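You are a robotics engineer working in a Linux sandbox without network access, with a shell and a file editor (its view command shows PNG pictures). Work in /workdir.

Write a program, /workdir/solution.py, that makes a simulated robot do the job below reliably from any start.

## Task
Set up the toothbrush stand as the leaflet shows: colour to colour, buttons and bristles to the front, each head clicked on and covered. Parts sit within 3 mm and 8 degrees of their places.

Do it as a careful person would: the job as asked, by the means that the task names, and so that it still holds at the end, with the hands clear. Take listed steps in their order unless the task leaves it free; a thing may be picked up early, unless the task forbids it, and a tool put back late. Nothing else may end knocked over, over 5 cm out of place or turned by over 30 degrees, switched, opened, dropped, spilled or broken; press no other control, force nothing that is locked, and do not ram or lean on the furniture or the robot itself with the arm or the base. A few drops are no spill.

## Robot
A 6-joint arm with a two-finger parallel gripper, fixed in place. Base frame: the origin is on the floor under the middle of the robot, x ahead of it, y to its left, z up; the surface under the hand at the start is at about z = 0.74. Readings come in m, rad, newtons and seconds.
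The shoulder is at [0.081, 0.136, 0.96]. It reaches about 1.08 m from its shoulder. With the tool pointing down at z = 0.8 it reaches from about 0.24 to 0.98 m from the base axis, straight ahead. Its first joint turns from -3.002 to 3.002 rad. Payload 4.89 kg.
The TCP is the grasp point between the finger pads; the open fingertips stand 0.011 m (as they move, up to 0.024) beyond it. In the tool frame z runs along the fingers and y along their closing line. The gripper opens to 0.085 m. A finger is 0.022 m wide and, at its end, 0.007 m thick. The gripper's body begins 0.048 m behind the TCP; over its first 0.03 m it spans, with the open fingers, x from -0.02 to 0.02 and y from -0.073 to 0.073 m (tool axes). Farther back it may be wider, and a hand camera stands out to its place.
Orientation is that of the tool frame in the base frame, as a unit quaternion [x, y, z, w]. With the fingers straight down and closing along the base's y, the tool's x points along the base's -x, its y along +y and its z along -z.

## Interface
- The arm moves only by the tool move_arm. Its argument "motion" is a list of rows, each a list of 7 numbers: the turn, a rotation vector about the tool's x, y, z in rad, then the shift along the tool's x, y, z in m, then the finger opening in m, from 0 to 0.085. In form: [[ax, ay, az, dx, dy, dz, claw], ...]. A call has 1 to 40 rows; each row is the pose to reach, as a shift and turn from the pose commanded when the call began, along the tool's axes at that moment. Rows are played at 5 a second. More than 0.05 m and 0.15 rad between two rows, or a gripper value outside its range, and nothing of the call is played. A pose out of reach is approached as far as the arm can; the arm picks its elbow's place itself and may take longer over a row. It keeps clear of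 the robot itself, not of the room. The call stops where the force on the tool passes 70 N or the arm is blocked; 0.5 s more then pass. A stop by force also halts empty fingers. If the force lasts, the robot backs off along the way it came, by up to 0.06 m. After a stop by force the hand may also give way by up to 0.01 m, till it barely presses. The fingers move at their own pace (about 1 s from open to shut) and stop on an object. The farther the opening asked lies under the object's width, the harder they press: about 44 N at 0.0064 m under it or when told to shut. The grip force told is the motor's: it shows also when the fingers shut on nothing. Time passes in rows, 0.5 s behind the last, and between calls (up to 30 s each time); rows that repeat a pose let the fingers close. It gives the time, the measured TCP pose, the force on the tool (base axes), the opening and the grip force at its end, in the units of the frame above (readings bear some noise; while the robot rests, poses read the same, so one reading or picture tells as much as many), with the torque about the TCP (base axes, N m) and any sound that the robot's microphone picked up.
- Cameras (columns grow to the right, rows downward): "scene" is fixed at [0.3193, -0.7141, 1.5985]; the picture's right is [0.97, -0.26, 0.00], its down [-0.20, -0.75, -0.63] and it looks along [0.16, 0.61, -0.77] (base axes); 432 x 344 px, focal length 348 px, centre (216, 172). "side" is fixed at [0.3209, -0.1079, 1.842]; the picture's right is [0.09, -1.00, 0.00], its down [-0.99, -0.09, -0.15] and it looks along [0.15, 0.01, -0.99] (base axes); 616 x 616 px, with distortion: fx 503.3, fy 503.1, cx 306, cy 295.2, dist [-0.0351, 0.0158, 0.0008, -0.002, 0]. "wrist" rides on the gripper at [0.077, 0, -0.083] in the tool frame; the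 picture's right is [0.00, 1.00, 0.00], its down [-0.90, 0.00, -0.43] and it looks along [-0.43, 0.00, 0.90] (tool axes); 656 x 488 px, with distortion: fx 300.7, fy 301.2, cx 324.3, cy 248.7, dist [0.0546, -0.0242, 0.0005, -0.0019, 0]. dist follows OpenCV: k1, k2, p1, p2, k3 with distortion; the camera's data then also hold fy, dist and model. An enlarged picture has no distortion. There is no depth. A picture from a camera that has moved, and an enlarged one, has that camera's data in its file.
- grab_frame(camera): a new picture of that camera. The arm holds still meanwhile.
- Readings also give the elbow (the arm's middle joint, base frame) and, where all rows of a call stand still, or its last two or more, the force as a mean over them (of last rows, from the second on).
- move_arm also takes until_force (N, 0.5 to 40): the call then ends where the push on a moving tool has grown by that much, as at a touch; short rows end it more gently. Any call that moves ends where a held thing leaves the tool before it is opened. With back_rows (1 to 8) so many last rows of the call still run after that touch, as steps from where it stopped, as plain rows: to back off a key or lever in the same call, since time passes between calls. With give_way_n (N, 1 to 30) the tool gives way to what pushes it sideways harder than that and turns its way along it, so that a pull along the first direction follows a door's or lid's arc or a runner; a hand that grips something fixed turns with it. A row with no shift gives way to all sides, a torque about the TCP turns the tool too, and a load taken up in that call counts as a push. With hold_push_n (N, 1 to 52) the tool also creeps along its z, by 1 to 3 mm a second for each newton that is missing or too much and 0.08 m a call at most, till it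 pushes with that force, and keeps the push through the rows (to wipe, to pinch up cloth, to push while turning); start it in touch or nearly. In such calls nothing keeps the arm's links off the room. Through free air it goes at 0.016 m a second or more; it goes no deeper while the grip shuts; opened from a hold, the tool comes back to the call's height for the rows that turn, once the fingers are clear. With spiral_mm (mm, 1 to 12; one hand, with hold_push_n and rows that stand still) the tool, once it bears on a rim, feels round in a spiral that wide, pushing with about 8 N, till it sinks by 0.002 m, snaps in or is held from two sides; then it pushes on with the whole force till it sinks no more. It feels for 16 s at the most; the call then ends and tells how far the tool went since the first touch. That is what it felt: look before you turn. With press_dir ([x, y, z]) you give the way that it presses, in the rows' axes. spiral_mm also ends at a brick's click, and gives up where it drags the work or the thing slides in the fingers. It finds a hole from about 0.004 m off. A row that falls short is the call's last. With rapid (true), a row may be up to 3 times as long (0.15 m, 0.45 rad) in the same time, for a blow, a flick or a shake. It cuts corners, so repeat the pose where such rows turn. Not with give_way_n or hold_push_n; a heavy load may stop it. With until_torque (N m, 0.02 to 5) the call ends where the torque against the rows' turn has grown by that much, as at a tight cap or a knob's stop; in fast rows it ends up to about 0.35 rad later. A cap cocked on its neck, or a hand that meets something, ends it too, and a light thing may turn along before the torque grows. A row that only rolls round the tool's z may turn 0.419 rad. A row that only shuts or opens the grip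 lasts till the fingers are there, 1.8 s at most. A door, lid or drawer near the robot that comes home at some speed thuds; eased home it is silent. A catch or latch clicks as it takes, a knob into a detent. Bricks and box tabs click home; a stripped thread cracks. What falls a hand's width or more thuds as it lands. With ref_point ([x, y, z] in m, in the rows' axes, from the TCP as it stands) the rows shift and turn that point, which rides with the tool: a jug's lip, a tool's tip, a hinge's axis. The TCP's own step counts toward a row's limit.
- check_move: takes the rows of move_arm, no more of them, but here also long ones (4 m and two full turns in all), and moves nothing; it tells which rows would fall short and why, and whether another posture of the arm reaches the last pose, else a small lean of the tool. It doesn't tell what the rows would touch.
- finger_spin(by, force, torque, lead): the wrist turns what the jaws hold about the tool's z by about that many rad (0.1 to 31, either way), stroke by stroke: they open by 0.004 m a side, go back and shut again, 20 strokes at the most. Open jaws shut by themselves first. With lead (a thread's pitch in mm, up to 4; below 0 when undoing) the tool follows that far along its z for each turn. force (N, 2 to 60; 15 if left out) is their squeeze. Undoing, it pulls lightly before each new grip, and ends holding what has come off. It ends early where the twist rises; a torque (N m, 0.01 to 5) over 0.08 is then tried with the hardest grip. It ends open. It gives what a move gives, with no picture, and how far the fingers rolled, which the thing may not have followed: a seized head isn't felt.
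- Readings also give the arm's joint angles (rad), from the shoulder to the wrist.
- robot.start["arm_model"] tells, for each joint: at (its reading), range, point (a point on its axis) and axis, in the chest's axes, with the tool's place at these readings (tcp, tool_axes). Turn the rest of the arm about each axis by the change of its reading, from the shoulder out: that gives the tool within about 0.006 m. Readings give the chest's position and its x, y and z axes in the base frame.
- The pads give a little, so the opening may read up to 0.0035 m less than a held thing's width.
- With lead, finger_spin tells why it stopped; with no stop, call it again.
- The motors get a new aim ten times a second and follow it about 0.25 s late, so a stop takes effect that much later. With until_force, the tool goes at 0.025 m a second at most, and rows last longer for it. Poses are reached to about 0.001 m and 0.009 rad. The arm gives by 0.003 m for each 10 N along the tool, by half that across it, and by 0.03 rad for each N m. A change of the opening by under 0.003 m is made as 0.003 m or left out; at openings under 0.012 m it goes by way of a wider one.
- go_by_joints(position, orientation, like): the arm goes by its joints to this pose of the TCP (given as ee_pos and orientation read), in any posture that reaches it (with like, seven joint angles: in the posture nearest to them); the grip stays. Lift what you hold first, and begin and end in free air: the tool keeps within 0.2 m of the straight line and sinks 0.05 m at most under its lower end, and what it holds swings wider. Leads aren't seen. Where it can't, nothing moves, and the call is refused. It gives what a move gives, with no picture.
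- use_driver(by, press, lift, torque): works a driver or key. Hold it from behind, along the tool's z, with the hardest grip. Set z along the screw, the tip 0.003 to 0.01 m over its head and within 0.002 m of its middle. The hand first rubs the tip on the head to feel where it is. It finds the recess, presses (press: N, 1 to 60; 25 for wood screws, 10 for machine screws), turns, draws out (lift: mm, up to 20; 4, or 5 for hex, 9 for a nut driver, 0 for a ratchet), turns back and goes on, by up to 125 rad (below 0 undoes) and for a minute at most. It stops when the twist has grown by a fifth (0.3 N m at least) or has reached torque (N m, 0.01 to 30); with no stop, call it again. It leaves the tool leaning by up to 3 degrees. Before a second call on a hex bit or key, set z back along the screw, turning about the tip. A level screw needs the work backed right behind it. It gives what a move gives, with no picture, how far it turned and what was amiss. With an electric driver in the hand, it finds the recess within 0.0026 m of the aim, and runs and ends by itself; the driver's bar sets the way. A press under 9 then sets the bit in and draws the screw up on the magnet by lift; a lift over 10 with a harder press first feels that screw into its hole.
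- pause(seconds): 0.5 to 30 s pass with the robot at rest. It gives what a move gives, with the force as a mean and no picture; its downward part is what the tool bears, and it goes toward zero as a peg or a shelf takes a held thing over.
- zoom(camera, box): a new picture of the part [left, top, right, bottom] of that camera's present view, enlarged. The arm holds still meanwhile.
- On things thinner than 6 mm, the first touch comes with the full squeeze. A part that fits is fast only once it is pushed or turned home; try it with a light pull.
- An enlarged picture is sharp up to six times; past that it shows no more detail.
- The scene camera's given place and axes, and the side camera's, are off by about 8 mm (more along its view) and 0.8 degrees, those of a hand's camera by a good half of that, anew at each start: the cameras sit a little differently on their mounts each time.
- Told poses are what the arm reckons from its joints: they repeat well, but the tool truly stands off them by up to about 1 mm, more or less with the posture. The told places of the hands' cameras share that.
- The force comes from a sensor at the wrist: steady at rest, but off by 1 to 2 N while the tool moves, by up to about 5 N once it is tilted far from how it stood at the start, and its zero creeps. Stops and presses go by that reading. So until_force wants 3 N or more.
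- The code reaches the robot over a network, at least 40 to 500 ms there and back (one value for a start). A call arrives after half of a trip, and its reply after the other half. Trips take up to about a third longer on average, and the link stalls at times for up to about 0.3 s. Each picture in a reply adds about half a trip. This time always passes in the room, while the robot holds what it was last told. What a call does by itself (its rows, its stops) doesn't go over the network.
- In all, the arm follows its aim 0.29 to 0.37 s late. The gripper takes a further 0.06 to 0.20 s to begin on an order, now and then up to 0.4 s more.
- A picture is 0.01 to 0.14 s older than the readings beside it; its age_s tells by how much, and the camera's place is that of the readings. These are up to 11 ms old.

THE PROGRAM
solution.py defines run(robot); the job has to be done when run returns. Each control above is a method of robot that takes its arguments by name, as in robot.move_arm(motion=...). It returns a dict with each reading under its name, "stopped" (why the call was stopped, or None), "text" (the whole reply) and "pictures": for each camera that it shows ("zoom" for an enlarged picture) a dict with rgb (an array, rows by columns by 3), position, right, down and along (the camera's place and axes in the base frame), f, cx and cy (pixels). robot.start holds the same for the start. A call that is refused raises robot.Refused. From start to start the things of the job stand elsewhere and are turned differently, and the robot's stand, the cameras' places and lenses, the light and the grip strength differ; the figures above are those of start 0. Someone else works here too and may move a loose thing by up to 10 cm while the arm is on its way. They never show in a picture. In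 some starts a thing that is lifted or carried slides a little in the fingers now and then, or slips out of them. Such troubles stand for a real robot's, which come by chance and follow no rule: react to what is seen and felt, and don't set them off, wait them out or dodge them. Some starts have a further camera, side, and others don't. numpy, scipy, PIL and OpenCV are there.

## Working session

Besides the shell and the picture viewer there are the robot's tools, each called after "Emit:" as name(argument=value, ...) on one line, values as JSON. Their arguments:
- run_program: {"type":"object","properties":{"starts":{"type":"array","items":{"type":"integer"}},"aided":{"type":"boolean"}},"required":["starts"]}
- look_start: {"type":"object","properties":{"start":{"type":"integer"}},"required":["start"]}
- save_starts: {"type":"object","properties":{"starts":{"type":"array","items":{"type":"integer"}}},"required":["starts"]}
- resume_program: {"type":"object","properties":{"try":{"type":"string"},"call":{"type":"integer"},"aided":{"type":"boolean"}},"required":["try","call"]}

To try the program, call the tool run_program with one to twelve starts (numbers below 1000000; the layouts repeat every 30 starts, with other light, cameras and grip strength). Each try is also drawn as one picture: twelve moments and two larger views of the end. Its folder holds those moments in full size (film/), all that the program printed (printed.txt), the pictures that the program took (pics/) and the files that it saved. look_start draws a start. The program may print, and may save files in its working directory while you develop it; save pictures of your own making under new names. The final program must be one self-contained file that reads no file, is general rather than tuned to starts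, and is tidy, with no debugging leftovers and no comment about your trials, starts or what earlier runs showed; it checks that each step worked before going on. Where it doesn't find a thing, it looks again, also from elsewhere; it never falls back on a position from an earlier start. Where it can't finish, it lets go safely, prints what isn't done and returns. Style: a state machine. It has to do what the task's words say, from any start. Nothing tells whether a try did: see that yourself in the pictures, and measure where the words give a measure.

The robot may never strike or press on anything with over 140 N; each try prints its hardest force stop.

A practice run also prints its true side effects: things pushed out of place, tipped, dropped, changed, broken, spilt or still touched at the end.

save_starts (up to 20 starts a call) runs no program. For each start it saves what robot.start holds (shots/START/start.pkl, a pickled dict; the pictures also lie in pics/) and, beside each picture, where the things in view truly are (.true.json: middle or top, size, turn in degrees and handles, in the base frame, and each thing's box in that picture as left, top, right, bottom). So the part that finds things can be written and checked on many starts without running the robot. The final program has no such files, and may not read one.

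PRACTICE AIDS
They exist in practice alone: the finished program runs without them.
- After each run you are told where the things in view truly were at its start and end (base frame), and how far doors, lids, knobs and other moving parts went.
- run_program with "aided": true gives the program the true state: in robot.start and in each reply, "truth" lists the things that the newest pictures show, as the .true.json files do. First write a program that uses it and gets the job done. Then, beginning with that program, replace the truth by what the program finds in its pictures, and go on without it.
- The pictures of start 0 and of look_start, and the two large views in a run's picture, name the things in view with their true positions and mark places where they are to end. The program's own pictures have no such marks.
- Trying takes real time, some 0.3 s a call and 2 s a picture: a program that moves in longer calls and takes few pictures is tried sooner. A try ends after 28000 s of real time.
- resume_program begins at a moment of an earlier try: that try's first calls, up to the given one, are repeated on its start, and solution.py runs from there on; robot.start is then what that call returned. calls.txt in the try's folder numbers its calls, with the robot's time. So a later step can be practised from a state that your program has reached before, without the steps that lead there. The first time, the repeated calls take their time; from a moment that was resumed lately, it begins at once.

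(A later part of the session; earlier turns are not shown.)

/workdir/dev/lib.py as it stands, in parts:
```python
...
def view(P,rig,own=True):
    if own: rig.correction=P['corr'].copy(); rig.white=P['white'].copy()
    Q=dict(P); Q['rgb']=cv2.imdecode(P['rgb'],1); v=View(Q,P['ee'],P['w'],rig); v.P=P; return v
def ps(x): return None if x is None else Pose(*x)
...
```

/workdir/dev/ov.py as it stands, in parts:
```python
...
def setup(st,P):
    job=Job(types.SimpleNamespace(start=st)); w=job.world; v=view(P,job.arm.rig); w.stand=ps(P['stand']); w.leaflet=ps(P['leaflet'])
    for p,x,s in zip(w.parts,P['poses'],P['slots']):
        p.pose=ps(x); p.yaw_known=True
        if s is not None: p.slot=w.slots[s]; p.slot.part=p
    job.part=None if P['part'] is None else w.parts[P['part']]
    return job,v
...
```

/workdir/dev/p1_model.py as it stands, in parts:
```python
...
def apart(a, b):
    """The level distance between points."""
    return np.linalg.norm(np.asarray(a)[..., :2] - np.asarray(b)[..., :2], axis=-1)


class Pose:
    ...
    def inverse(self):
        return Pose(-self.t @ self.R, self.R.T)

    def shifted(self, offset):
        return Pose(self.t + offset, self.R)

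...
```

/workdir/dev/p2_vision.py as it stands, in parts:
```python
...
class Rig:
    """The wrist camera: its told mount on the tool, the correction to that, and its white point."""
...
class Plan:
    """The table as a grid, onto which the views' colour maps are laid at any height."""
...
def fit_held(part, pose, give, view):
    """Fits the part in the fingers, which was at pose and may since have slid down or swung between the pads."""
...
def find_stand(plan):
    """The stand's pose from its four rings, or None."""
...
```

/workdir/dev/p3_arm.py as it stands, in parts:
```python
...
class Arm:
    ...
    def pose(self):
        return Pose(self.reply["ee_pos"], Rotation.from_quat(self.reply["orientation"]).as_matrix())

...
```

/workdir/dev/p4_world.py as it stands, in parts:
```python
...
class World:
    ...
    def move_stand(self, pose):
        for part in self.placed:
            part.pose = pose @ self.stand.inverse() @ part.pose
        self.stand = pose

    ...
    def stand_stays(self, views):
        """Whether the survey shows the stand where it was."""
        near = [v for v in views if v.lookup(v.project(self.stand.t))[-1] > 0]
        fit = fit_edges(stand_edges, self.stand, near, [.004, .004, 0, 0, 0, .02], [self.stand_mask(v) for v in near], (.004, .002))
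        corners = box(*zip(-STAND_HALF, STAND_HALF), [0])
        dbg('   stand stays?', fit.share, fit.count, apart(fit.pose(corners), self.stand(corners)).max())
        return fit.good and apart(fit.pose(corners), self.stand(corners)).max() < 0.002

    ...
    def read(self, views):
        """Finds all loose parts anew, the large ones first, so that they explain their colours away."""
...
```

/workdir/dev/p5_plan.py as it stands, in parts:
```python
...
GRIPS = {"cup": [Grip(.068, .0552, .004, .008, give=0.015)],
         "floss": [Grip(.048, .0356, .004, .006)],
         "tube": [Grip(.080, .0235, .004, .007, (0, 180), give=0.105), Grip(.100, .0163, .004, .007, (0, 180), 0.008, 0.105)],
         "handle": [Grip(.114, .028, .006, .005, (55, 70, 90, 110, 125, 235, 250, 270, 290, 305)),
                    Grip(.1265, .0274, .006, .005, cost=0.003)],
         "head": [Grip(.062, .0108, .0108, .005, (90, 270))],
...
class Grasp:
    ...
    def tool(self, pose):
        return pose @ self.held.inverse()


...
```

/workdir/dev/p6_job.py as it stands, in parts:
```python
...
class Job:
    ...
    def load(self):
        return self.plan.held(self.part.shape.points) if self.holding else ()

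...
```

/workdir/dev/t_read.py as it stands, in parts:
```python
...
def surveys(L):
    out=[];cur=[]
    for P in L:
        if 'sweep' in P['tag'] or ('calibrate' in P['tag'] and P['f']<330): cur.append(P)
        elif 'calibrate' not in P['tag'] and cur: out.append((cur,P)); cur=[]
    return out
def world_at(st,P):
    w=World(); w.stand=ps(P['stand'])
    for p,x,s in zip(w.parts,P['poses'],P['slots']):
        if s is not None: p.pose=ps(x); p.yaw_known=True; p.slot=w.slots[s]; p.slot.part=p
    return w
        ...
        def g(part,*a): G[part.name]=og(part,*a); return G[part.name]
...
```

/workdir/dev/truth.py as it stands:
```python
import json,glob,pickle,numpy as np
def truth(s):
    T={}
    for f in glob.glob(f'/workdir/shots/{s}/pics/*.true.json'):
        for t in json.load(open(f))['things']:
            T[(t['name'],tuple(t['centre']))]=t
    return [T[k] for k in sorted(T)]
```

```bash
        dbg('   VERIFY', slot.name, 'off', off * 1000, 'lean', np.degrees(part.pose.lean), 'angle', np.degrees(angle), 'seated', slot.seated)
        slot.done = off < 0.003 and angle < rad(min(4 + slot.tries, 8)) or part.kind == "head" and slot.seated
        if slot.done:
            self.searches = 0
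        else:
            print(f"verify: the {slot.name} is off by {off * 1000:.1f} mm and {np.degrees(angle):.0f} degrees")
            part.pose = upright(*part.middle[:2], part.pose.t[2], part.pose.yaw)
        return State.CHOOSE

    def press(self):
        arm, part = self.arm, self.part
        top = self.world.place_of(self.slot)([0, 0.003, HEAD_TOP + fingertip(0)])
        tools = [Pose(top, tool_axes(a)) for a in rad(np.arange(0, 360, 30))]
        tool = max(tools, key=lambda t: self.planner.room(t, 0.0, self.world.obstacles([part])))
        self.hover(tool, 0.0)
        arm.set_opening(0)
        clicks = arm.clicks
        if not arm.touch(tool.shifted(0.02 * UP), tool.shifted(-0.003 * UP), step=0.004):
            raise Trouble(f"the {part.name} can't be felt")
        arm.press(62, top[2] - 0.024)
        self.slot.seated = arm.clicks > clicks
        arm.rise(0.05)
        arm.set_opening(0.04)
        return State.VERIFY

    def review(self):
        world = self.world
        self.reviews += 1
        middle = world.stand(0.09 * UP)
        for turn in (90, 150, 30) if self.reviews < 4 else ():
            tool = self.planner.viewpoint(middle, world.stand.yaw + rad(turn), rad(10), 0.3, self.obstacles)
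            if tool is not None:
                self.travel(tool, Arm.OPEN)
                gone = world.missing(self.arm.picture(), world.placed)
                if gone:
                    self.part, self.slot = gone[0], gone[0].slot
                    self.slot.seated = False
                    return State.VERIFY
        return State.WITHDRAW

    # ---- states: troubles and the end

    def recover(self):
        arm, world, part = self.arm, self.world, self.part
        self.stale = True
        if not self.holding:
            if self.plan and arm.asked < self.plan.grip.opening:
                arm.set_opening(self.plan.grip.opening)
            return State.SURVEY
        if self.holds():
            return State.SET_DOWN
        place = world.place_of(self.slot)
        self.holding = False
        arm.set_opening(self.plan.grip.opening)
        if apart(self.carried.t, place.t) < 0.006:
            world.put(part, self.slot, place)
            world.upset = True
            arm.rise(max(self.clear_of(part, arm.aim).t[2] - arm.aim.t[2] + 0.03, 0.002))
            return State.VERIFY
        world.lose(part)
        return State.SURVEY

    def withdraw(self):
        arm, part = self.arm, self.part
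        if self.holding:
            back = self.plan.tool(part.pose)
            self.hover(back)
            arm.touch(back.shifted(-0.01 * UP), step=0.005)
            self.let_go()
        self.travel(Pose([0.42, 0, self.world.table + 0.38], tool_axes(0)), Arm.OPEN)
        return State.REPORT

    def report(self):
        left = [s.name for s in self.world.slots if not s.done]
        print("Not done: " + ", ".join(left) if left else "The stand is set up.")
        return State.DONE


def run(robot):
    Job(robot).run()
EOF
python3 build.py debug && cat lib.py t_read.py t_plan.py ov.py
```

```text
import sys,time,glob; sys.path[:0]=['/workdir','/workdir/dev']
exec(compile(''.join(open(f).read() for f in sorted(glob.glob('/workdir/dev/p[0-9]_*.py'))),'all','exec'))
from truth import *; from mont import mont
np.set_printoptions(suppress=True,linewidth=200,precision=3)
def dbg(*a): print(*a)
PAL=np.array([(255,0,0),(255,255,0),(0,200,0),(0,0,255),(0,255,255),(255,0,255),(255,128,0),(255,255,255),(70,50,30)],np.float32)
def show(v): return np.clip(v.layers[...,:9]@PAL,0,255).astype(np.uint8)[...,::-1].copy()
def raw(P): return cv2.imdecode(P['rgb'],1)[...,::-1].copy()
def load(run):
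    st,L=pickle.load(open(glob.glob(f'/workdir/runs/{run}*/log.pkl')[0] if '/' not in run else run,'rb')); return st,L
def view(P,rig,own=True):
    if own: rig.correction=P['corr'].copy(); rig.white=P['white'].copy()
    Q=dict(P); Q['rgb']=cv2.imdecode(P['rgb'],1); v=View(Q,P['ee'],P['w'],rig); v.P=P; return v
def ps(x): return None if x is None else Pose(*x)
def truth_of(p,T):
    key={'handle':p.colour+' toothbrush h','head':p.colour+' brush','cover':'cover'}.get(p.kind,p.kind)
    return np.array([t['centre'][:2]+[t['yaw']] for t in T if key in t['name']]).reshape(-1,3)
def draw(im,v,pts,col=(0,0,255),s=1):
    for u in v.project(pts): cv2.circle(im,tuple(int(x) for x in np.rint((u+.5)*s*16-8)),8,col,-1,cv2.LINE_AA,4)
from lib import *
import lib,multiprocessing as mp
def surveys(L):
    out=[];cur=[]
    for P in L:
        if 'sweep' in P['tag'] or ('calibrate' in P['tag'] and P['f']<330): cur.append(P)
        elif 'calibrate' not in P['tag'] and cur: out.append((cur,P)); cur=[]
    return out
def world_at(st,P):
    w=World(); w.stand=ps(P['stand'])
    for p,x,s in zip(w.parts,P['poses'],P['slots']):
        if s is not None: p.pose=ps(x); p.yaw_known=True; p.slot=w.slots[s]; p.slot.part=p
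    return w
def alltruth(Ps,layout):
    T={}
    for P in Ps:
        for t in P.get('truth') or []: T[t['name'],tuple(np.round(t['centre'],2))]=t
    return list(T.values()) or truth(layout)
def one(run):
    st,L=load(run); rig=Rig(st); out=[]
    for k,(Ps,nxt) in enumerate(surveys(L)[:NS]):
        rig.correction,rig.white=nxt['corr'].copy(),nxt['white'].copy()
        V=[view(P,rig,False) for P in Ps]; w=world_at(st,nxt); T=alltruth(Ps,int(run.split('start')[1])%30)
        G={}; og=w.guesses
        def g(part,*a): G[part.name]=og(part,*a); return G[part.name]
        w.guesses=g; t0=time.time(); w.read(V); s=''
        for name,gs in G.items():
            p=next(p for p in w.parts if p.name==name); t=truth_of(p,T); n=sum(q.name==name and q.slot is None for q in w.parts)
            ok=[sc for sc,po in gs if len(t) and np.linalg.norm(t[:,:2]-po(p.shape.middle)[:2],axis=1).min()<.012]
            bad=[(round(sc,2),tuple(po.t[:2].round(2).tolist())) for sc,po in gs if not(len(t) and np.linalg.norm(t[:,:2]-po(p.shape.middle)[:2],axis=1).min()<.012)]
            wrong=[q for q in w.parts if q.name==name and q.slot is None and (q.pose is None or not len(t) or np.linalg.norm(t[:,:2]-q.pose(q.shape.middle)[:2],axis=1).min()>.012)]
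            if wrong or min(ok[:n]+[1])<.5 or bad and bad[0][0]>min(ok[:n]+[1])-.2: s+=' | %s%s ok%s bad%s'%('**' if wrong else '',name,np.round(ok,2),bad[:2])
        out.append('%s/%d %.0fs%s'%(run,k,time.time()-t0,s))
    return '\n'.join(out)
NS=1
if __name__=='__main__':
    if sys.argv[1].isdigit(): NS=int(sys.argv.pop(1))
    with mp.Pool(2) as p: print('\n'.join(p.map(one,sys.argv[1:])))
from lib import *
import types
st,L=load('012_start14'); R=types.SimpleNamespace(start=st); job=Job(R); exec(open('cache.py').read()); _restore(job); w=job.world
Y={'red handle':-76,'green handle':-103,'blue handle':-86,'yellow handle':-102,'tube':126}
for p in w.parts:
    if p.period: p.pose=upright(*p.pose.t,rad(Y.get(p.name,-85))); p.yaw_known=True
for s in w.slots:
    p=[p for p in w.parts if p.slot is None and p.kind==s.kind and p.colour in ('',s.colour)][0]
    t=time.time(); g=job.planner.grasp(p,s); t1=time.time(); v=job.planner.vantage(p,heading(p.pose.t))
    print(s.name,g.grip.height,'%.4f'%g.score,round(np.degrees(wrap(azimuth_of(g.tool(p.pose))))),round(180-np.degrees(g.held.lean)),job.planner.hover(g,p.pose).t,v and v.t,'%.1f %.1f'%(t1-t,time.time()-t1))
    p.pose=w.place_of(s); p.slot=s; s.part=p
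from lib import *
import types
def setup(st,P):
    job=Job(types.SimpleNamespace(start=st)); w=job.world; v=view(P,job.arm.rig); w.stand=ps(P['stand']); w.leaflet=ps(P['leaflet'])
    for p,x,s in zip(w.parts,P['poses'],P['slots']):
        p.pose=ps(x); p.yaw_known=True
        if s is not None: p.slot=w.slots[s]; p.slot.part=p
    job.part=None if P['part'] is None else w.parts[P['part']]
    return job,v
def drawfit(im,v,fit):
    for _,p,uv,n,tol in fit.edges:
        e=((v.project(fit.pose(p))-uv)*n).sum(1)/tol
        for u,k in zip(v.project(fit.pose(p)),e): cv2.circle(im,tuple(int(x) for x in np.rint(u*16)),14,(0,255,0) if abs(k)<1.5 else (0,0,255),-1,cv2.LINE_AA,4)
def overlay(st,P):
    job,v=setup(st,P); im=raw(P); p=job.part
    if p is not None and P['f']>330:
        if P['held'] is not None:
            job.plan=Grasp(GRIPS[p.kind][0],ps(P['held'])); job.arm.reply=dict(ee_pos=v.tool.t,orientation=Rotation.from_matrix(v.tool.R).as_quat()); f=job.fit_held(v)
        else:
            if 'inspect' in P['tag']: p.yaw_known=False
            f=job.world.locate(p,v,.008)
        pts,_=part_edges(p.shape)(f.pose,v); draw(im,v,f.pose(pts),(255,0,0)); drawfit(im,v,f)
    cv2.putText(im,'%d %s'%(P['call'],P['tag'][:24]),(4,18),0,.6,(0,0,0),2); return im
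if __name__=='__main__':
    ims=[]
    for a in sys.argv[3:]:
        run,calls=a.split(':'); st,L=load(run); ims+=[overlay(st,min(L,key=lambda P:abs(P['call']-int(c)))) for c in calls.split(',')]
    mont(ims,'/tmp/m.png',int(sys.argv[1]),float(sys.argv[2]))
```

```bash
cd /workdir/dev && nproc && cat > t_held.py <<'EOF'
from ov import *
import ov,lib,multiprocessing as mp
def one(run):
    st,L=load(run); out=[]
    for P in L:
        if P['held'] is None or P['f']<330: continue
        job,v=setup(st,P); p=job.part; pose=v.tool@ps(P['held']); msg=[]
        lib.__dict__['dbg']=lambda *a: msg.append(' '.join(map(str,a)))
        p.yaw_known=bool(p.period)
        t0=time.time(); f=fit_held(p,pose,GRIPS[p.kind][0].give,v); dt=time.time()-t0
        slide=(f.pose.t-pose.t)@pose.R[:,2]*1000; s=''
        T=[t for t in P.get('truth') or [] if 'centre' in t and np.linalg.norm(np.array(t['centre'])-pose([0,0,p.shape.length/2]))<.025 and {'handle':'toothbrush h','head':'brush head'}.get(p.kind,p.kind) in t['name']]
        e=None
        if T: e=(f.pose([0,0,p.shape.length/2])-T[0]['centre'])*1000
        if abs(slide)>1.8 or not f.good or f.share<.7 or e is not None and abs(e).max()>2: out.append('%s %d %s %.1fs slide %.1f col %.2f err %s\n     %s'%(run,P['call'],p.name,dt,slide,f.colour,e if e is None else e.round(1),msg[-1][-170:]))
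    return '\n'.join(out)
if __name__=='__main__':
    with mp.Pool(2) as p: print('\n'.join(p.map(one,sys.argv[1:])))
EOF
time python3 t_held.py 017_start30 017_start31 017_start32 017_start35 017_start36 017_start37 017_start38 017_start34
```

```text
2
017_start30 111 tube 0.7s slide 0.9 col 0.59 err [-0.2  1.   0.5]
       held tube | foot [-0.2 -0.1  0.9] turn [0.3 0.1] share 0.67 91 | foot [-0.  -0.   0.5] turn [0.3 0.2] share 0.64 89 | foot [-0.  -0.   0.5] turn [0.3 0.2] share 0.64 89
017_start30 174 green handle 0.9s slide -14.8 col 0.41 err [-0.6  0.5 -0.3]
     dle | foot [-1.8 -0.7 -0.5] turn [-0.1  0.7] share 0.44 61 | foot [ -0.1  -0.4 -14.8] turn [0.  0.1] share 0.71 112 | foot [ -0.1  -0.4 -14.8] turn [0. 0.] share 0.74 117
017_start31 174 yellow handle 0.9s slide -3.1 col 0.62 err [ 0.   0.4 -0.4]
     dle | foot [-0.6 -0.8 -0.9] turn [-0.1  0.2] share 0.49 71 | foot [ 0.1 -0.7 -3.1] turn [-0.1 -0.1] share 0.77 112 | foot [ 0.1 -0.7 -3.1] turn [-0.1 -0.1] share 0.77 112
017_start32 105 tube 0.6s slide 0.1 col 0.81 err [ 0.1 -0.1 -0.9]
      tube | foot [ 0.4 -0.2  0.1] turn [-0.2 -0.1] share 0.68 92 | foot [ 0.5 -0.2 -0.2] turn [-0.2  0.1] share 0.67 91 | foot [ 0.7 -0.2 -0.7] turn [-0.1 -0. ] share 0.60 81
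017_start32 124 red handle 0.9s slide -0.4 col 0.58 err [-0.9 -0.  -1.7]
      red handle | foot [ 0.3  0.1 -0.4] turn [0.2 0.1] share 0.62 90 | foot [ 0.3  0.1 -0.4] turn [0.2 0.1] share 0.62 90 | foot [ 0.3  0.1 -0.4] turn [0.2 0.1] share 0.62 90
017_start32 149 yellow handle 0.9s slide -6.0 col 0.69 err [-0.3  0.4 -0.9]
     ow handle | foot [-2.   0.2  0.2] turn [0.1 0.9] share 0.39 54 | foot [-0.4  0.  -6. ] turn [ 0. -0.] share 0.77 116 | foot [-0.3 -0.  -6.2] turn [0.  0.1] share 0.79 119
017_start35 70 cup 0.8s slide -11.2 col 0.20 err [-0.7 -0.5 -0.4]
     cup | foot [-0.5  0.9  0.4] turn [0.2 0. ] share 0.20 48 | foot [ -0.5  -0.4 -11.2] turn [ 0. -0.] share 0.72 178 | foot [ -0.5  -0.4 -11.2] turn [ 0. -0.] share 0.72 178

017_start37 281 blue handle 0.9s slide -2.9 col 0.67 err [-0.3 -0.7  0.2]
     ue handle | foot [-1.2  1.2 -0.1] turn [0.5 0.5] share 0.49 69 | foot [-0.4  1.1 -2.9] turn [0.5 0.3] share 0.79 115 | foot [-0.4  1.1 -3. ] turn [0.5 0.3] share 0.79 116
017_start38 109 tube 0.6s slide -0.0 col 0.79 err [-0.2 -0.2 -0.1]
     held tube | foot [ 0.4 -0.  -0. ] turn [ 0.1 -0.1] share 0.66 90 | foot [ 0.4 -0.  -0. ] turn [0.1 0.1] share 0.68 94 | foot [ 0.4 -0.  -0. ] turn [0.1 0.1] share 0.68 94
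017_start38 323 blue head 0.3s slide -2.0 col 0.60 err None
      head | foot [ 0.5  0.1 -1.5] turn [-0.  -0.5] share 0.91 77 | foot [ 0.7  0.1 -2. ] turn [-0.  -0.2] share 0.93 79 | foot [ 0.5  0.1 -1.5] turn [-0.  -0.7] share 0.92 78
017_start34 186 red handle 1.0s slide -0.2 col 0.65 err [-0.7 -0.8 -1.4]
      red handle | foot [-0.1  0.2 -0.2] turn [0.2 0.1] share 0.68 95 | foot [-0.1  0.2 -0.2] turn [0.2 0.1] share 0.68 95 | foot [-0.1  0.2 -0.2] turn [0.2 0.1] share 0.68 95
real	0m27.469s
user	0m52.416s
sys	0m0.632s
```

```bash
cd /workdir/dev && python3 - <<'EOF'
s=open('t_read.py').read()
s=s.replace("if 'sweep' in P['tag'] or","if 'sweep' in P['tag'] or 'survey' in P['tag'] or")
s=s.replace("def g(part,*a): G[part.name]=og(part,*a); return G[part.name]","def g(part,*a):\n            r=og(part,*a); G[part.name]=sorted(G.get(part.name,[])+r,key=lambda x:-x[0]); return r")
s=s.replace("        G={}; og","        lib.__dict__['dbg']=lambda *a:None\n        G={}; og")
open('t_read.py','w').write(s)
EOF
cat > t_stand.py <<'EOF'
from t_read import *
for run in sys.argv[1:]:
    st,L=load(run); rig=Rig(st)
    for k,(Ps,nxt) in enumerate(surveys(L)):
        if k==0: continue
        rig.correction,rig.white=nxt['corr'].copy(),nxt['white'].copy()
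        V=[view(P,rig,False) for P in Ps]; w=world_at(st,nxt)
        print(run,k,len(V),len(w.placed),w.stand_stays(V)); s0=w.stand
        f=find_stand(Plan(V,w.table)); print('  find',f and ((f.t-s0.t)*1000,np.degrees(f.yaw-s0.yaw)))
        for d in ([.003,0,0],[0,.008,0],[.056,0,0]):
            w.move_stand(s0.shifted(d)); print('  shifted',d,w.stand_stays(V))
EOF
(time python3 t_read.py 017_start30 017_start31 017_start32 017_start35 017_start36 017_start37 017_start38 017_start34) 2>&1; python3 t_stand.py 017_start34 2>&1 | grep -v "stays?" | head -30;  python3 t_stand.py 017_start34 2>&1 | grep "stays?" | head -8
```

```text
017_start30/0 11s | floss ok[0.43] bad[(0.22, (0.64, -0.05))]
017_start31/0 11s | **blue head ok[] bad[(0.85, (0.73, -0.43)), (0.69, (0.73, -0.44))]
017_start32/0 11s | **blue head ok[] bad[(0.89, (0.62, -0.24)), (0.69, (0.62, -0.24))]
017_start35/0 10s | **blue head ok[] bad[(0.87, (0.67, -0.25)), (0.63, (0.67, -0.25))]
017_start36/0 10s | **blue head ok[] bad[(0.81, (0.73, -0.14)), (0.58, (0.73, -0.14))]
017_start37/0 9s | **blue head ok[] bad[(0.81, (0.58, -0.34)), (0.61, (0.58, -0.34))]
017_start38/0 11s | **blue head ok[] bad[(0.87, (0.78, -0.26)), (0.67, (0.78, -0.26))]
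017_start34/0 10s | cover ok[0.81 0.76 0.62 0.48] bad[] | **blue head ok[] bad[(0.8, (0.74, -0.38)), (0.6, (0.74, -0.38))]

real	0m45.369s
user	1m28.431s
sys	0m0.733s
017_start34 1 7 0 True
  find (array([-0.025, -0.289,  0.   ]), np.float64(-0.18770259795674615))
  shifted [0.003, 0, 0] False
  shifted [0, 0.008, 0] False
  shifted [0.056, 0, 0] False
017_start34 2 7 1 True
  find (array([ 0.055, -0.29 ,  0.   ]), np.float64(-0.545801219913503))
  shifted [0.003, 0, 0] False
  shifted [0, 0.008, 0] False
  shifted [0.056, 0, 0] False
017_start34 3 7 2 True
  find (array([-0.025, -0.135,  0.   ]), np.float64(-0.18770259795674615))
  shifted [0.003, 0, 0] False
  shifted [0, 0.008, 0] False
  shifted [0.056, 0, 0] False
   stand stays? 0.8469905728788978 1168 0.0003680375172109763
   stand stays? 0.8477157360406091 1169 0.0033148424208570356
   stand stays? 0.3611111111111111 494 0.0012572809270681566
   stand stays? 0.16817496229260936 223 0.004873767483476809
   stand stays? 0.911144578313253 1210 0.000393858966524338
   stand stays? 0.9117647058823529 1209 0.0030981085319842913
   stand stays? 0.36806083650190113 484 0.001411432564808495
   stand stays? 0.14599686028257458 186 0.005035632490622157
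```

Emit:
run_program(starts=[31,37,30,35], aided=true)

```text
start 31: the program ran to its end; ended at 735 s after 368 calls; force stops 0; side effects: none; picture: runs/019_start31/film.png
truly, at the start (base frame, m): toothbrush stand middle [0.677, -0.154, 0.754], turned -89.0 degrees; red toothbrush handle middle [0.696, 0.137, 0.818], turned -88.0 degrees; head cover middle [0.526, -0.282, 0.756], turned -62.0 degrees; yellow toothbrush handle middle [0.526, -0.026, 0.818], turned -73.0 degrees; head cover middle [0.593, -0.358, 0.756], turned 117.0 degrees; green toothbrush handle middle [0.591, 0.193, 0.818], turned -81.0 degrees; head cover middle [0.629, -0.507, 0.756], turned -59.0 degrees; blue toothbrush handle middle [0.647, 0.101, 0.818], turned -107.0 degrees; head cover middle [0.504, -0.488, 0.756], turned -52.0 degrees; rinse cup middle [0.698, 0.229, 0.779], turned -129.0 degrees; toothpaste tube middle [0.807, 0.01, 0.8], turned -92.0 degrees; floss pot middle [0.622, -0.428, 0.764], turned -78.0 degrees; rinse cup middle [0.546, -0.144, 0.779], turned -43.0 degrees; red brush head middle [0.747, -0.472, 0.786], turned -58.0 degrees; yellow brush head middle [0.7, -0.398, 0.786], turned -58.0 degrees; green brush head middle [0.771, -0.509, 0.786], turned -58.0 degrees
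truly, at the end (base frame, m): toothbrush stand middle [0.677, -0.154, 0.754], turned -89.0 degrees; red toothbrush handle middle [0.639, -0.071, 0.826], turned -90.0 degrees; head cover middle [0.641, -0.071, 0.941], turned -16.0 degrees; yellow toothbrush handle middle [0.639, -0.126, 0.826], turned -89.0 degrees; head cover middle [0.641, -0.126, 0.941], turned 148.0 degrees; green toothbrush handle middle [0.64, -0.182, 0.826], turned -89.0 degrees; head cover middle [0.642, -0.182, 0.941], turned -28.0 degrees; blue toothbrush handle middle [0.641, -0.239, 0.826], turned -90.0 degrees; head cover middle [0.643, -0.239, 0.941], turned 9.0 degrees; rinse cup middle [0.708, -0.241, 0.787], turned 154.0 degrees; toothpaste tube middle [0.706, -0.129, 0.808], turned -89.0 degrees; floss pot middle [0.708, -0.179, 0.772], turned -107.0 degrees; rinse cup middle [0.706, -0.065, 0.787], turned -26.0 degrees; red brush head middle [0.639, -0.071, 0.919], turned -90.0 degrees; yellow brush head middle [0.639, -0.126, 0.919], turned -88.0 degrees; green brush head middle [0.64, -0.182, 0.919], turned -90.0 degrees
verify: the red handle is off by 0.5 mm and 5 degrees
The stand is set up.
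pictures 121 real 789 s

start 37: the program ran to its end; ended at 272 s after 151 calls; force stops 0; side effects: none; picture: runs/019_start37/film.png
truly, at the start (base frame, m): toothbrush stand middle [0.617, -0.09, 0.754], turned 108.0 degrees; red toothbrush handle middle [0.466, 0.171, 0.818], turned -84.0 degrees; head cover middle [0.503, -0.295, 0.756], turned -66.0 degrees; yellow toothbrush handle middle [0.602, 0.127, 0.818], turned -135.0 degrees; head cover middle [0.494, -0.35, 0.756], turned -112.0 degrees; green toothbrush handle middle [0.487, 0.239, 0.818], turned -59.0 degrees; head cover middle [0.488, -0.411, 0.756], turned -70.0 degrees; blue toothbrush handle middle [0.448, 0.071, 0.818], turned -103.0 degrees; head cover middle [0.482, -0.501, 0.756], turned -112.0 degrees; rinse cup middle [0.429, -0.023, 0.779], turned -143.0 degrees; toothpaste tube middle [0.809, 0.16, 0.8], turned 45.0 degrees; floss pot middle [0.563, -0.496, 0.764], turned 104.0 degrees; rinse cup middle [0.79, -0.116, 0.779], turned 26.0 degrees; red brush head middle [0.586, -0.385, 0.786], turned -80.0 degrees; yellow brush head middle [0.571, -0.298, 0.786], turned -80.0 degrees; green brush head middle [0.593, -0.428, 0.786], turned -80.0 degrees
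truly, at the end (base frame, m): toothbrush stand middle [0.617, -0.09, 0.754], turned 108.0 degrees; red toothbrush handle middle [0.678, -0.158, 0.826], turned 108.0 degrees; head cover middle [0.503, -0.295, 0.756], turned -66.0 degrees; yellow toothbrush handle middle [0.505, 0.098, 0.754], turned 134.0 degrees; head cover middle [0.494, -0.35, 0.756], turned -112.0 degrees; green toothbrush handle middle [0.487, 0.239, 0.818], turned -59.0 degrees; head cover middle [0.488, -0.411, 0.756], turned -70.0 degrees; blue toothbrush handle middle [0.446, 0.072, 0.818], turned -102.0 degrees; head cover middle [0.482, -0.501, 0.756], turned -112.0 degrees; rinse cup middle [0.561, -0.015, 0.787], turned -121.0 degrees; toothpaste tube middle [0.596, -0.122, 0.808], turned -72.0 degrees; floss pot middle [0.581, -0.074, 0.772], turned -103.0 degrees; rinse cup middle [0.615, -0.183, 0.787], turned 14.0 degrees; red brush head middle [0.586, -0.385, 0.786], turned -80.0 degrees; yellow brush head middle [0.571, -0.298, 0.786], turned -80.0 degrees; green brush head middle [0.593, -0.428, 0.786], turned -80.0 degrees
carry: the arm was stopped (stopped in row 5: the held thing left the tool; the commanded pose is now the measured one)
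on.py", line 1682, in run
    state = getattr(self, state.name.lower())()
  File "solution.py", line 1881, in approach
    self.plan = not part.fallen and self.planner.grasp(part, self.slot) or self.planner.detour(part)
                                                                           ~~~~~~~~~~~~~~~~~~~^^^^^^
  File "solution.py", line 1574, in detour
    options = self.fallen_grasps(part, obstacles) if part.fallen else [
              ~~~~~~~~~~~~~~~~~~^^^^^^^^^^^^^^^^^
  File "solution.py", line 1525, in fallen_grasps
    quarter = pose.lean - shape.leans[inverted]
                          ~~~~~~~~~~~^^^^^^^^^^
TypeError: tuple indices must be integers or slices, not numpy.bool

pictures 59 real 298 s

start 30: the program ran to its end; ended at 628 s after 334 calls; force stops 0; side effects: none; picture: runs/019_start30/film.png
truly, at the start (base frame, m): toothbrush stand middle [0.543, -0.132, 0.754], turned -102.0 degrees; red toothbrush handle middle [0.398, 0.15, 0.818], turned -45.0 degrees; head cover middle [0.389, -0.216, 0.756], turned -54.0 degrees; yellow toothbrush handle middle [0.404, -0.028, 0.818], turned -137.0 degrees; head cover middle [0.512, -0.392, 0.756], turned -89.0 degrees; green toothbrush handle middle [0.496, 0.261, 0.818], turned -67.0 degrees; head cover middle [0.44, -0.311, 0.756], turned -91.0 degrees; blue toothbrush handle middle [0.493, 0.052, 0.818], turned -107.0 degrees; head cover middle [0.347, -0.439, 0.756], turned -84.0 degrees; rinse cup middle [0.396, 0.28, 0.779], turned -42.0 degrees; toothpaste tube middle [0.631, 0.109, 0.8], turned -4.0 degrees; floss pot middle [0.404, -0.135, 0.764], turned -158.0 degrees; rinse cup middle [0.51, -0.476, 0.779], turned 94.0 degrees; red brush head middle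 [0.702, -0.354, 0.786], turned -79.0 degrees; yellow brush head middle [0.685, -0.268, 0.786], turned -79.0 degrees; green brush head middle [0.71, -0.398, 0.786], turned -79.0 degrees
truly, at the end (base frame, m): toothbrush stand middle [0.543, -0.132, 0.754], turned -102.0 degrees; red toothbrush handle middle [0.525, -0.041, 0.826], turned -101.0 degrees; head cover middle [0.526, -0.042, 0.941], turned -17.0 degrees; yellow toothbrush handle middle [0.514, -0.096, 0.826], turned -101.0 degrees; head cover middle [0.503, -0.152, 0.942], turned -41.0 degrees; green toothbrush handle middle [0.501, -0.152, 0.826], turned -102.0 degrees; head cover middle [0.515, -0.097, 0.941], turned -42.0 degrees; blue toothbrush handle middle [0.491, -0.206, 0.826], turned -102.0 degrees; head cover middle [0.492, -0.207, 0.941], turned -20.0 degrees; rinse cup middle [0.555, -0.224, 0.787], turned -97.0 degrees; toothpaste tube middle [0.578, -0.113, 0.808], turned -101.0 degrees; floss pot middle [0.568, -0.163, 0.772], turned 161.0 degrees; rinse cup middle [0.591, -0.052, 0.787], turned 129.0 degrees; red brush head middle [0.525, -0.041, 0.919], turned -100.0 degrees; yellow brush head middle [0.514, -0.096, 0.919], turned -101.0 degrees; green brush head middle [0.501, -0.152, 0.92], turned -101.0 degrees
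The stand is set up.
pictures 109 real 707 s

start 35: the program ran to its end; ended at 674 s after 371 calls; force stops 0; side effects: none; picture: runs/019_start35/film.png
truly, at the start (base frame, m): toothbrush stand middle [0.599, -0.029, 0.754], turned -90.0 degrees; red toothbrush handle middle [0.632, 0.217, 0.818], turned -67.0 degrees; head cover middle [0.467, -0.22, 0.756], turned -100.0 degrees; yellow toothbrush handle middle [0.662, 0.154, 0.818], turned -117.0 degrees; head cover middle [0.523, -0.261, 0.756], turned -35.0 degrees; green toothbrush handle middle [0.636, 0.291, 0.818], turned -50.0 degrees; head cover middle [0.525, -0.341, 0.756], turned -76.0 degrees; blue toothbrush handle middle [0.48, 0.103, 0.818], turned -72.0 degrees; head cover middle [0.461, -0.334, 0.756], turned -112.0 degrees; rinse cup middle [0.591, 0.378, 0.779], turned 135.0 degrees; toothpaste tube middle [0.721, -0.04, 0.8], turned 114.0 degrees; floss pot middle [0.572, -0.419, 0.764], turned 69.0 degrees; rinse cup middle [0.42, -0.064, 0.779], turned 49.0 degrees; red brush head middle [0.649, -0.291, 0.786], turned -116.0 degrees; yellow brush head middle [0.688, -0.212, 0.786], turned -116.0 degrees; green brush head middle [0.63, -0.331, 0.786], turned -116.0 degrees
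truly, at the end (base frame, m): toothbrush stand middle [0.599, -0.03, 0.754], turned -90.0 degrees; red toothbrush handle middle [0.562, 0.054, 0.826], turned -89.0 degrees; head cover middle [0.564, 0.053, 0.941], turned -55.0 degrees; yellow toothbrush handle middle [0.562, -0.001, 0.826], turned -89.0 degrees; head cover middle [0.564, -0.001, 0.941], turned -20.0 degrees; green toothbrush handle middle [0.563, -0.058, 0.826], turned -88.0 degrees; head cover middle [0.564, -0.059, 0.942], turned 59.0 degrees; blue toothbrush handle middle [0.564, -0.114, 0.826], turned -89.0 degrees; head cover middle [0.566, -0.114, 0.942], turned -29.0 degrees; rinse cup middle [0.63, -0.117, 0.787], turned 74.0 degrees; toothpaste tube middle [0.63, -0.004, 0.808], turned 91.0 degrees; floss pot middle [0.63, -0.054, 0.772], turned 175.0 degrees; rinse cup middle [0.629, 0.059, 0.787], turned 64.0 degrees; red brush head middle [0.562, 0.054, 0.919], turned -90.0 degrees; yellow brush head middle [0.562, -0.001, 0.919], turned -89.0 degrees; green brush head middle [0.563, -0.058, 0.919], turned -89.0 degrees
carry: the arm was stopped (stopped in row 4: the held thing left the tool; the commanded pose is now the measured one)
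The stand is set up.
pictures 122 real 751 s
```

```bash
cd /workdir/runs; for s in 37 35; do echo "--- $s"; grep -n -B14 -A22 "TROUBLE" 019_start$s/dbg.txt | cut -c1-210 | head -75; done
```

```text
--- 37
244-[124] == APPROACH yellow handle t 227.6000
245-[124]    plan 0.1265  az -0.3409 tilt 0.0000
246-[125]    play 9  [0.6018 0.1261 0.9499] e [ 0.1 -0.5 -0.1] F [-0.8, -0.3, 0.6] w 0.0376 g 0.1000  
247-[126]    there? yellow handle 0.8089
248-[126]    there? green handle 0.5984
249-[126]    there? cup 0.4717
250-[127]    locate yellow handle moved [ 0.2008 -0.3644] at [0.6019 0.1262] yaw -135.3 share 0.7044 112 colour 0.7734
251-[127] == GRASP yellow handle t 230.6000
252-[128]    play 2  [0.6019 0.1262 0.9269] e [-0.  -0.  -0.3] F [-0.4, 0.3, 0.7] w 0.0376 g 0.1000  
253-[129]    play 14 {'until_force': 5} [0.602  0.126  0.8673] e [ 0.1 -0.2  0.4] F [-0.5, 0.9, 1.6] w 0.0376 g 0.1000  
254-[130]    play 2  [0.602  0.126  0.8674] e [ 0.  -0.1  0.2] F [-0.6, 0.6, 1.3] w 0.0264 g 26.2000  
255-[131]    play 3  [0.6021 0.1262 0.8823] e [0.1 0.1 0.1] F [-0.6, 0.4, -1.5] w 0.0264 g 25.5000  
256-[131] == CARRY yellow handle t 239.3000
257-[132]    play 23  [0.607  0.1058 0.9829] e [-52.8 211.6 -79.5] F [-0.4, 0.7, 0.6] w 0.0216 g 0.1000 stopped in row 5: the held thing left the tool; th 
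258:[132] !! TROUBLE CARRY the arm was stopped (stopped in row 5: the held thing left the tool; the commanded pose is now the measured one)
259-[132] == RECOVER yellow handle t 240.9000
260-[133]    play 2  [0.607  0.1058 0.9829] e [0. 0. 0.] F [-0.5, 0.9, 0.6] w 0.0185 g 0.0000  
261-[134]    play 2  [0.607  0.1058 0.9829] e [0. 0. 0.] F [-0.3, 0.8, 0.4] w 0.0376 g 0.0000  
262-[134] == SURVEY yellow handle t 243.5000
263-[135]    play 8  [ 0.4529 -0.0801  1.0806] e [-0.1 -0.2  0.2] F [0.2, 0.3, -0.1] w 0.0851 g 0.0000  
264-[136]    TRUE yellow toothbrush handle [0.505 0.098 0.754] 134.0000 {'tilt': 90, 'foot_top_z': [0.738, 0.77]}
265-[137]    play 9  [ 0.3083 -0.3425  1.0803] e [ 0.5 -0.7 -0.1] F [-0.1, 1.2, 0.6] w 0.0851 g 0.0000  
266-[139]    play 8  [ 0.5205 -0.4681  1.079 ] e [ 0.3  0.3 -1.4] F [-0.8, 1.0, 0.6] w 0.0851 g 0.0000  
267-[141]    play 7  [ 0.6574 -0.2922  1.0807] e [-0.4  0.7  0.3] F [0.0, -0.6, 0.3] w 0.0851 g 0.1000  
268-[143]    play 8  [ 0.7186 -0.05    1.0811] e [0.4 0.2 0.7] F [-0.3, 0.3, 0.8] w 0.0851 g 0.1000  
269-[145]    play 9  [0.6579 0.2396 1.0805] e [0.1 0.2 0.1] F [-0.2, -0.1, 0.0] w 0.0851 g 0.0000  
270-[147]    play 8  [0.3899 0.2434 1.0801] e [-0.2 -0.4 -0.3] F [0.3, 0.0, 0.5] w 0.0851 g 0.0000  
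271-[148]    stand stays? 0.6800 714 0.0008
272-[148]    read yellow handle (0.56, [0.497, 0.089, 0.754], 90) (0.49, [0.541, 0.132, 0.754], 90)
273-[148]    read green handle (0.74, [0.486, 0.238, 0.808], 0)
274-[148]    read blue handle (np.float32(0.74), [0.447, 0.072, 0.808], 0)
275-[148]    read cover (0.94, [0.487, -0.412, 0.757], 0) (0.93, [0.481, -0.502, 0.757], 0)
276-[148]    read cover (0.93, [0.481, -0.502, 0.757], 0) (0.92, [0.492, -0.35, 0.757], 0)
277-[148]    read cover (0.92, [0.492, -0.35, 0.757], 0) (0.91, [0.502, -0.295, 0.757], 0)
278-[148]    read cover (0.91, [0.502, -0.295, 0.757], 0)
279-[148]    read red head (0.84, [0.585, -0.385, 0.786], 0) (0.62, [0.586, -0.387, 0.776], 0)
280-[148]    read yellow head (0.84, [0.569, -0.297, 0.786], 0) (0.61, [0.57, -0.298, 0.776], 0)
--- 35
240-[119]    plan 0.1265  az 16.5594 tilt 0.0000
241-[120]    play 4  [0.6614 0.1538 0.9574] e [-0.2  0.1 -0.1] F [-0.2, 0.0, -0.2] w 0.0381 g 0.2000  
242-[121]    there? yellow handle 0.8099
243-[121]    there? green handle 0.7355
244-[121]    there? cup 0.6546
245-[121]    there? tube 0.5966
246-[122]    locate yellow handle moved [0.0477 0.0106] at [0.6617 0.1538] yaw -118.4 share 0.8092 123 colour 0.7620
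247-[122] == GRASP yellow handle t 235.6000
248-[123]    play 3  [0.6615 0.1541 0.9275] e [-0.2  0.3  0.8] F [-0.2, 0.4, -0.3] w 0.0381 g 0.0000  
249-[124]    play 14 {'until_force': 5} [0.6618 0.1542 0.8666] e [0.1 0.4 0.2] F [-0.1, 0.1, -0.1] w 0.0381 g 0.1000  
250-[125]    play 2  [0.6618 0.1542 0.8668] e [0.  0.1 0.3] F [-0.2, 0.1, 0.1] w 0.0264 g 19.5000  
251-[126]    play 3  [0.6617 0.1542 0.8818] e [-0.1  0.1  0.3] F [-0.1, -0.1, -1.8] w 0.0264 g 19.8000  
252-[126] == CARRY yellow handle t 244.3000
253-[127]    play 11  [0.6622 0.1534 1.0239] e [100.1 155.2 -37.9] F [0.3, 0.0, -0.1] w 0.0216 g 0.1000 stopped in row 4: the held thing left the tool; th 
254:[127] !! TROUBLE CARRY the arm was stopped (stopped in row 4: the held thing left the tool; the commanded pose is now the measured one)
255-[127] == RECOVER yellow handle t 245.9000
256-[128]    play 2  [0.6622 0.1535 1.0238] e [ 0.   0.1 -0.1] F [0.1, 0.0, 0.3] w 0.0185 g 0.0000  
257-[129]    play 2  [0.6621 0.1535 1.0238] e [-0.1  0.1 -0.1] F [0.1, 0.1, 0.2] w 0.0376 g 0.0000  
258-[129] == SURVEY yellow handle t 248.7000
259-[130]    play 9  [ 0.4527 -0.0799  1.0807] e [-0.3 -0.   0.8] F [-0.2, 0.1, -0.5] w 0.0851 g 0.0000  
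260-[132]    play 9  [ 0.3075 -0.3421  1.0796] e [-0.3 -0.3 -0.3] F [0.6, 0.4, -0.1] w 0.0851 g 0.0000  
261-[134]    play 8  [ 0.5203 -0.4683  1.0798] e [ 0.1  0.1 -0.1] F [0.2, -0.1, -0.4] w 0.0851 g 0.1000  
262-[136]    play 7  [ 0.6571 -0.2926  1.0796] e [-0.7  0.3 -0.3] F [-0.2, 0.1, 0.1] w 0.0851 g 0.0000  
263-[138]    play 8  [ 0.7179 -0.0506  1.0805] e [-0.3 -0.4  0.6] F [-0.5, 0.0, -0.2] w 0.0851 g 0.2000  
264-[140]    play 9  [0.6573 0.2393 1.0807] e [-0.5 -0.1  0.8] F [-0.5, 0.1, 0.1] w 0.0851 g 0.0000  
265-[142]    play 8  [0.3893 0.2434 1.0814] e [-0.8 -0.4  1.5] F [-0.2, -0.4, -0.2] w 0.0851 g 0.1000  
266-[143]    stand stays? 0.7909 768 0.0006
267-[143]    read yellow handle (0.91, [0.662, 0.154, 0.807], 0)
268-[143]    read green handle (0.74, [0.636, 0.291, 0.807], 0)
269-[143]    read blue handle (np.float32(0.78), [0.48, 0.103, 0.807], 0)
270-[143]    read cover (0.93, [0.524, -0.341, 0.756], 0) (0.93, [0.522, -0.261, 0.756], 0)
271-[143]    read cover (0.93, [0.522, -0.261, 0.756], 0) (0.85, [0.468, -0.22, 0.756], 0)
272-[143]    read cover (0.85, [0.468, -0.22, 0.756], 0) (0.84, [0.46, -0.335, 0.756], 0)
273-[143]    read cover (0.84, [0.46, -0.335, 0.756], 0)
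274-[143]    read red head (0.86, [0.649, -0.292, 0.786], 0) (0.62, [0.65, -0.293, 0.776], 0)
275-[143]    read yellow head (0.88, [0.687, -0.212, 0.786], 0) (0.66, [0.689, -0.212, 0.776], 0)
276-[143]    read green head (0.8, [0.629, -0.33, 0.786], 0) (0.58, [0.629, -0.333, 0.776], 0)
```

```bash
cd /workdir/runs && grep -h "VERIFY.*off\|  left\|height" 019_start31/dbg.txt | cut -c1-120 | head -70; cat ../dev/t2.py
```

```text
[48]    left 0.0154 True
[51]    VERIFY left cup off 0.0631 lean 0.0000 angle 0.0000 seated True
[63]    left 0.1876 True
[66]    VERIFY right cup off 0.2789 lean 0.0000 angle 0.0000 seated True
[78]    left -0.0599 True
[81]    VERIFY floss off 0.6711 lean 0.0000 angle 0.0000 seated True
[95]    left -0.3775 True
[98]    VERIFY tube off 0.2936 lean 0.0000 angle 0.2041 seated True
[113]    left -0.3092 True
[117]    VERIFY red handle off 0.4800 lean 0.0000 angle 5.2623 seated True
[129]    left -0.2829 True
[133]    VERIFY red handle off 0.5148 lean 0.0000 angle 0.9637 seated True
[147]    left 0.1426 True
[151]    VERIFY yellow handle off 0.4809 lean 0.0000 angle 0.1838 seated True
[165]    left -0.0687 True
[169]    VERIFY green handle off 1.0488 lean 0.0000 angle 1.6428 seated True
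[183]    left -0.3125 True
[187]    VERIFY blue handle off 0.9554 lean 0.0000 angle 0.0107 seated True
[201]    left 14.7549 True
[213]    VERIFY red head off 0.8613 lean 0.0000 angle 0.0000 seated True
[231]    left 14.4721 True
[244]    VERIFY yellow head off 0.3656 lean 0.0000 angle 0.0000 seated True
[260]    left 14.9211 True
[271]    VERIFY green head off 0.4213 lean 0.0000 angle 0.0000 seated True
[289]    left 15.0021 True
[302]    VERIFY blue head off 0.6198 lean 0.0000 angle 0.0000 seated True
[314]    left 0.5717 True
[317]    VERIFY cover on the red head off 1.9136 lean 0.4576 angle 0.4576 seated True
[329]    left 0.6840 True
[332]    VERIFY cover on the yellow head off 1.8747 lean 0.4434 angle 0.4434 seated True
[344]    left 0.6225 True
[347]    VERIFY cover on the green head off 2.2225 lean 0.4948 angle 0.4948 seated True
[359]    left 0.7097 True
[362]    VERIFY cover on the blue head off 1.8570 lean 0.1368 angle 0.1368 seated True
from lib import *
ims=[]
for run in ['017_start34','017_start36','017_start38']:
    st,L=load(run); P=[P for P in L if 'verify' in P['tag']]
    for Q in P[-4:]:
        S=ps(Q['stand']); print(run,[(t['name'][:12],(S.inverse()(t['centre'])*1000).round(1).tolist(),t['tilt'],t['foot_top_z']) for t in Q['truth'] if t['centre'][2]>.9 and np.linalg.norm(np.array(t['centre'][:2])-Q['ee'][:2])<.02])
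    ims+=[raw(Q) for Q in P[-2:]]
mont(ims,'/tmp/m.png',3,.6)
```

```bash
cd /workdir/dev && cat > t2.py <<'EOF'
from lib import *
for run in sys.argv[1:]:
    st,L=load(run); P=[P for P in L if P.get('truth')]
    T={}
    for Q in P[-7:]:
        for t in Q['truth']:
            if 'centre' in t and t['centre'][2]>.8: T[t['name'],tuple(np.round(t['centre'],2))]=t
    S=ps(P[-1]['stand']); T=list(T.values()); print(run)
    for t in T:
        if 'cover' in t['name']:
            h=[q for q in T if 'toothbrush h' in q['name'] and apart(q['centre'],t['centre'])<.01]
            print('  cover',(S.inverse()(t['centre'])*1000).round(1),'rel',h and ((np.array(t['centre'])-h[0]['centre'])@S.R*1000).round(1),t.get('tilt'),t.get('foot_top_z'),h and h[0].get('tilt'))
print(t, [q for q in P[-1]['truth'] if 'cover' in q['name']][0])
EOF
python3 t2.py 019_start31 019_start30 019_start35 017_start36 017_start38; cat ../start0/pics/000_scene.json | head -30; ls ../shots/0 ../shots/0/pics
```

```text
019_start31
  cover [-82.8 -34.9 200.9] rel [  0.   2. 115.] 0 [0.925, 0.958] 0
  cover [-27.9 -35.9 200.9] rel [  0.   2. 115.] 0 [0.925, 0.958] 0
  cover [ 28.2 -36.  200.9] rel [  0.   2. 115.] 0 [0.925, 0.958] 0
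  cover [ 85.2 -36.1 263.9] rel [  0.   2. 178.] 0 [0.987, 1.02] 0
  cover [ 85.2 -35.1 248.9] rel [  0.1   3.  163. ] 0 [0.973, 1.006] 0
  cover [ 85.2 -36.1 200.9] rel [  0.   2. 115.] 1 [0.925, 0.958] 0
019_start30
  cover [-83.9 -34.3 201.1] rel [  0.8   1.2 115. ] 0 [0.925, 0.958] 0
  cover [ 28.4 -35.2 202.1] rel [ -0.4   2.  116. ] 0 [0.926, 0.959] 0
  cover [-27.8 -34.2 201.1] rel [  0.8   1.2 115. ] 0 [0.925, 0.958] 0
  cover [ 85.3 -34.  264.1] rel [  1.6   2.4 178. ] 0 [0.987, 1.02] 0
  cover [ 84.3 -34.2 249.1] rel [  0.6   2.2 163. ] 0 [0.973, 1.006] 0
  cover [ 84.5 -35.2 201.1] rel [  0.8   1.2 115. ] 0 [0.925, 0.958] 0
019_start35
  cover [-82.9 -34.8 201.1] rel [  1.   2. 115.] 0 [0.925, 0.958] 0
  cover [-28.9 -35.1 201.1] rel [  0.   2. 115.] 0 [0.925, 0.958] 0
  cover [ 29.1 -35.5 202.1] rel [  1.   1. 116.] 0 [0.925, 0.958] 0
  cover [ 84.1 -34.9 264.1] rel [  0.   1. 178.] 0 [0.987, 1.02] 0
  cover [ 83.1 -34.8 250.1] rel [ -1.   1. 164.] 0 [0.973, 1.006] 0
  cover [ 84.1 -33.9 202.1] rel [  0.   2. 116.] 1 [0.925, 0.959] 0
017_start36
  cover [-84.3 -34.2 201.4] rel [ -0.3   2.  115. ] 4 [0.924, 0.959] 0
  cover [-27.2 -35.3 202.4] rel [  0.8   1.2 116. ] 7 [0.924, 0.96] 0
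  cover [ 27.7 -35.7 254.4] rel [  0.   0. 168.] 0 [0.977, 1.01] 0
  cover [ 27.5 -34.7 201.4] rel [ -0.2   1.  115. ] 7 [0.923, 0.96] 0
  cover [ 85.1 -38.7 254.4] rel [  0.3  -2.  168. ] 0 [0.977, 1.01] 0
  cover [ 84.6 -35.8 201.4] rel [ -0.2   1.  115. ] 6 [0.924, 0.959] 0
017_start38
  cover [-28.6 -35.9 200.7] rel [ -0.9   1.1 115. ] 7 [0.923, 0.96] 0
  cover [-83.8 -35.7 200.7] rel [  0.1   1.  115. ] 7 [0.923, 0.96] 0
  cover [ 26.4 -38.  252.7] rel [ -1.1  -1.9 167. ] 0 [0.976, 1.009] 0
  cover [ 27.6 -35.1 200.7] rel [  0.1   1.  115. ] 5 [0.924, 0.959] 0
  cover [ 83.5 -38.4 252.7] rel [ -0.2  -2.  167. ] 0 [0.976, 1.01] 0
  cover [ 83.7 -35.4 200.7] rel [  0.1   1.  115. ] 2 [0.924, 0.958] 0
{'name': 'head cover', 'centre': [0.592, -0.125, 0.941], 'size': [0.025, 0.025, 0.033], 'yaw': -89.0, 'tilt': 2, 'foot_top_z': [0.924, 0.958]} {'name': 'head cover', 'centre': [0.583, -0.013, 0.941], 'size': [0.025, 0.025, 0.033], 'yaw': -56.0, 'tilt': 7, 'foot_top_z': [0.923, 0.96]}
{"position": [0.3193, -0.7141, 1.5985], "right": [0.9659, -0.2589, 0.0], "down": [-0.2002, -0.747, -0.6339], "along": [0.1641, 0.6123, -0.7734], "f": 348.3, "cx": 216.0, "cy": 172.0, "age_s": 0.124}../shots/0:
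pics
start.pkl

../shots/0/pics:
000_scene.json
000_scene.png
000_scene.true.json
000_side.json
000_side.png
000_side.true.json
000_wrist.json
000_wrist.png
000_wrist.true.json
```

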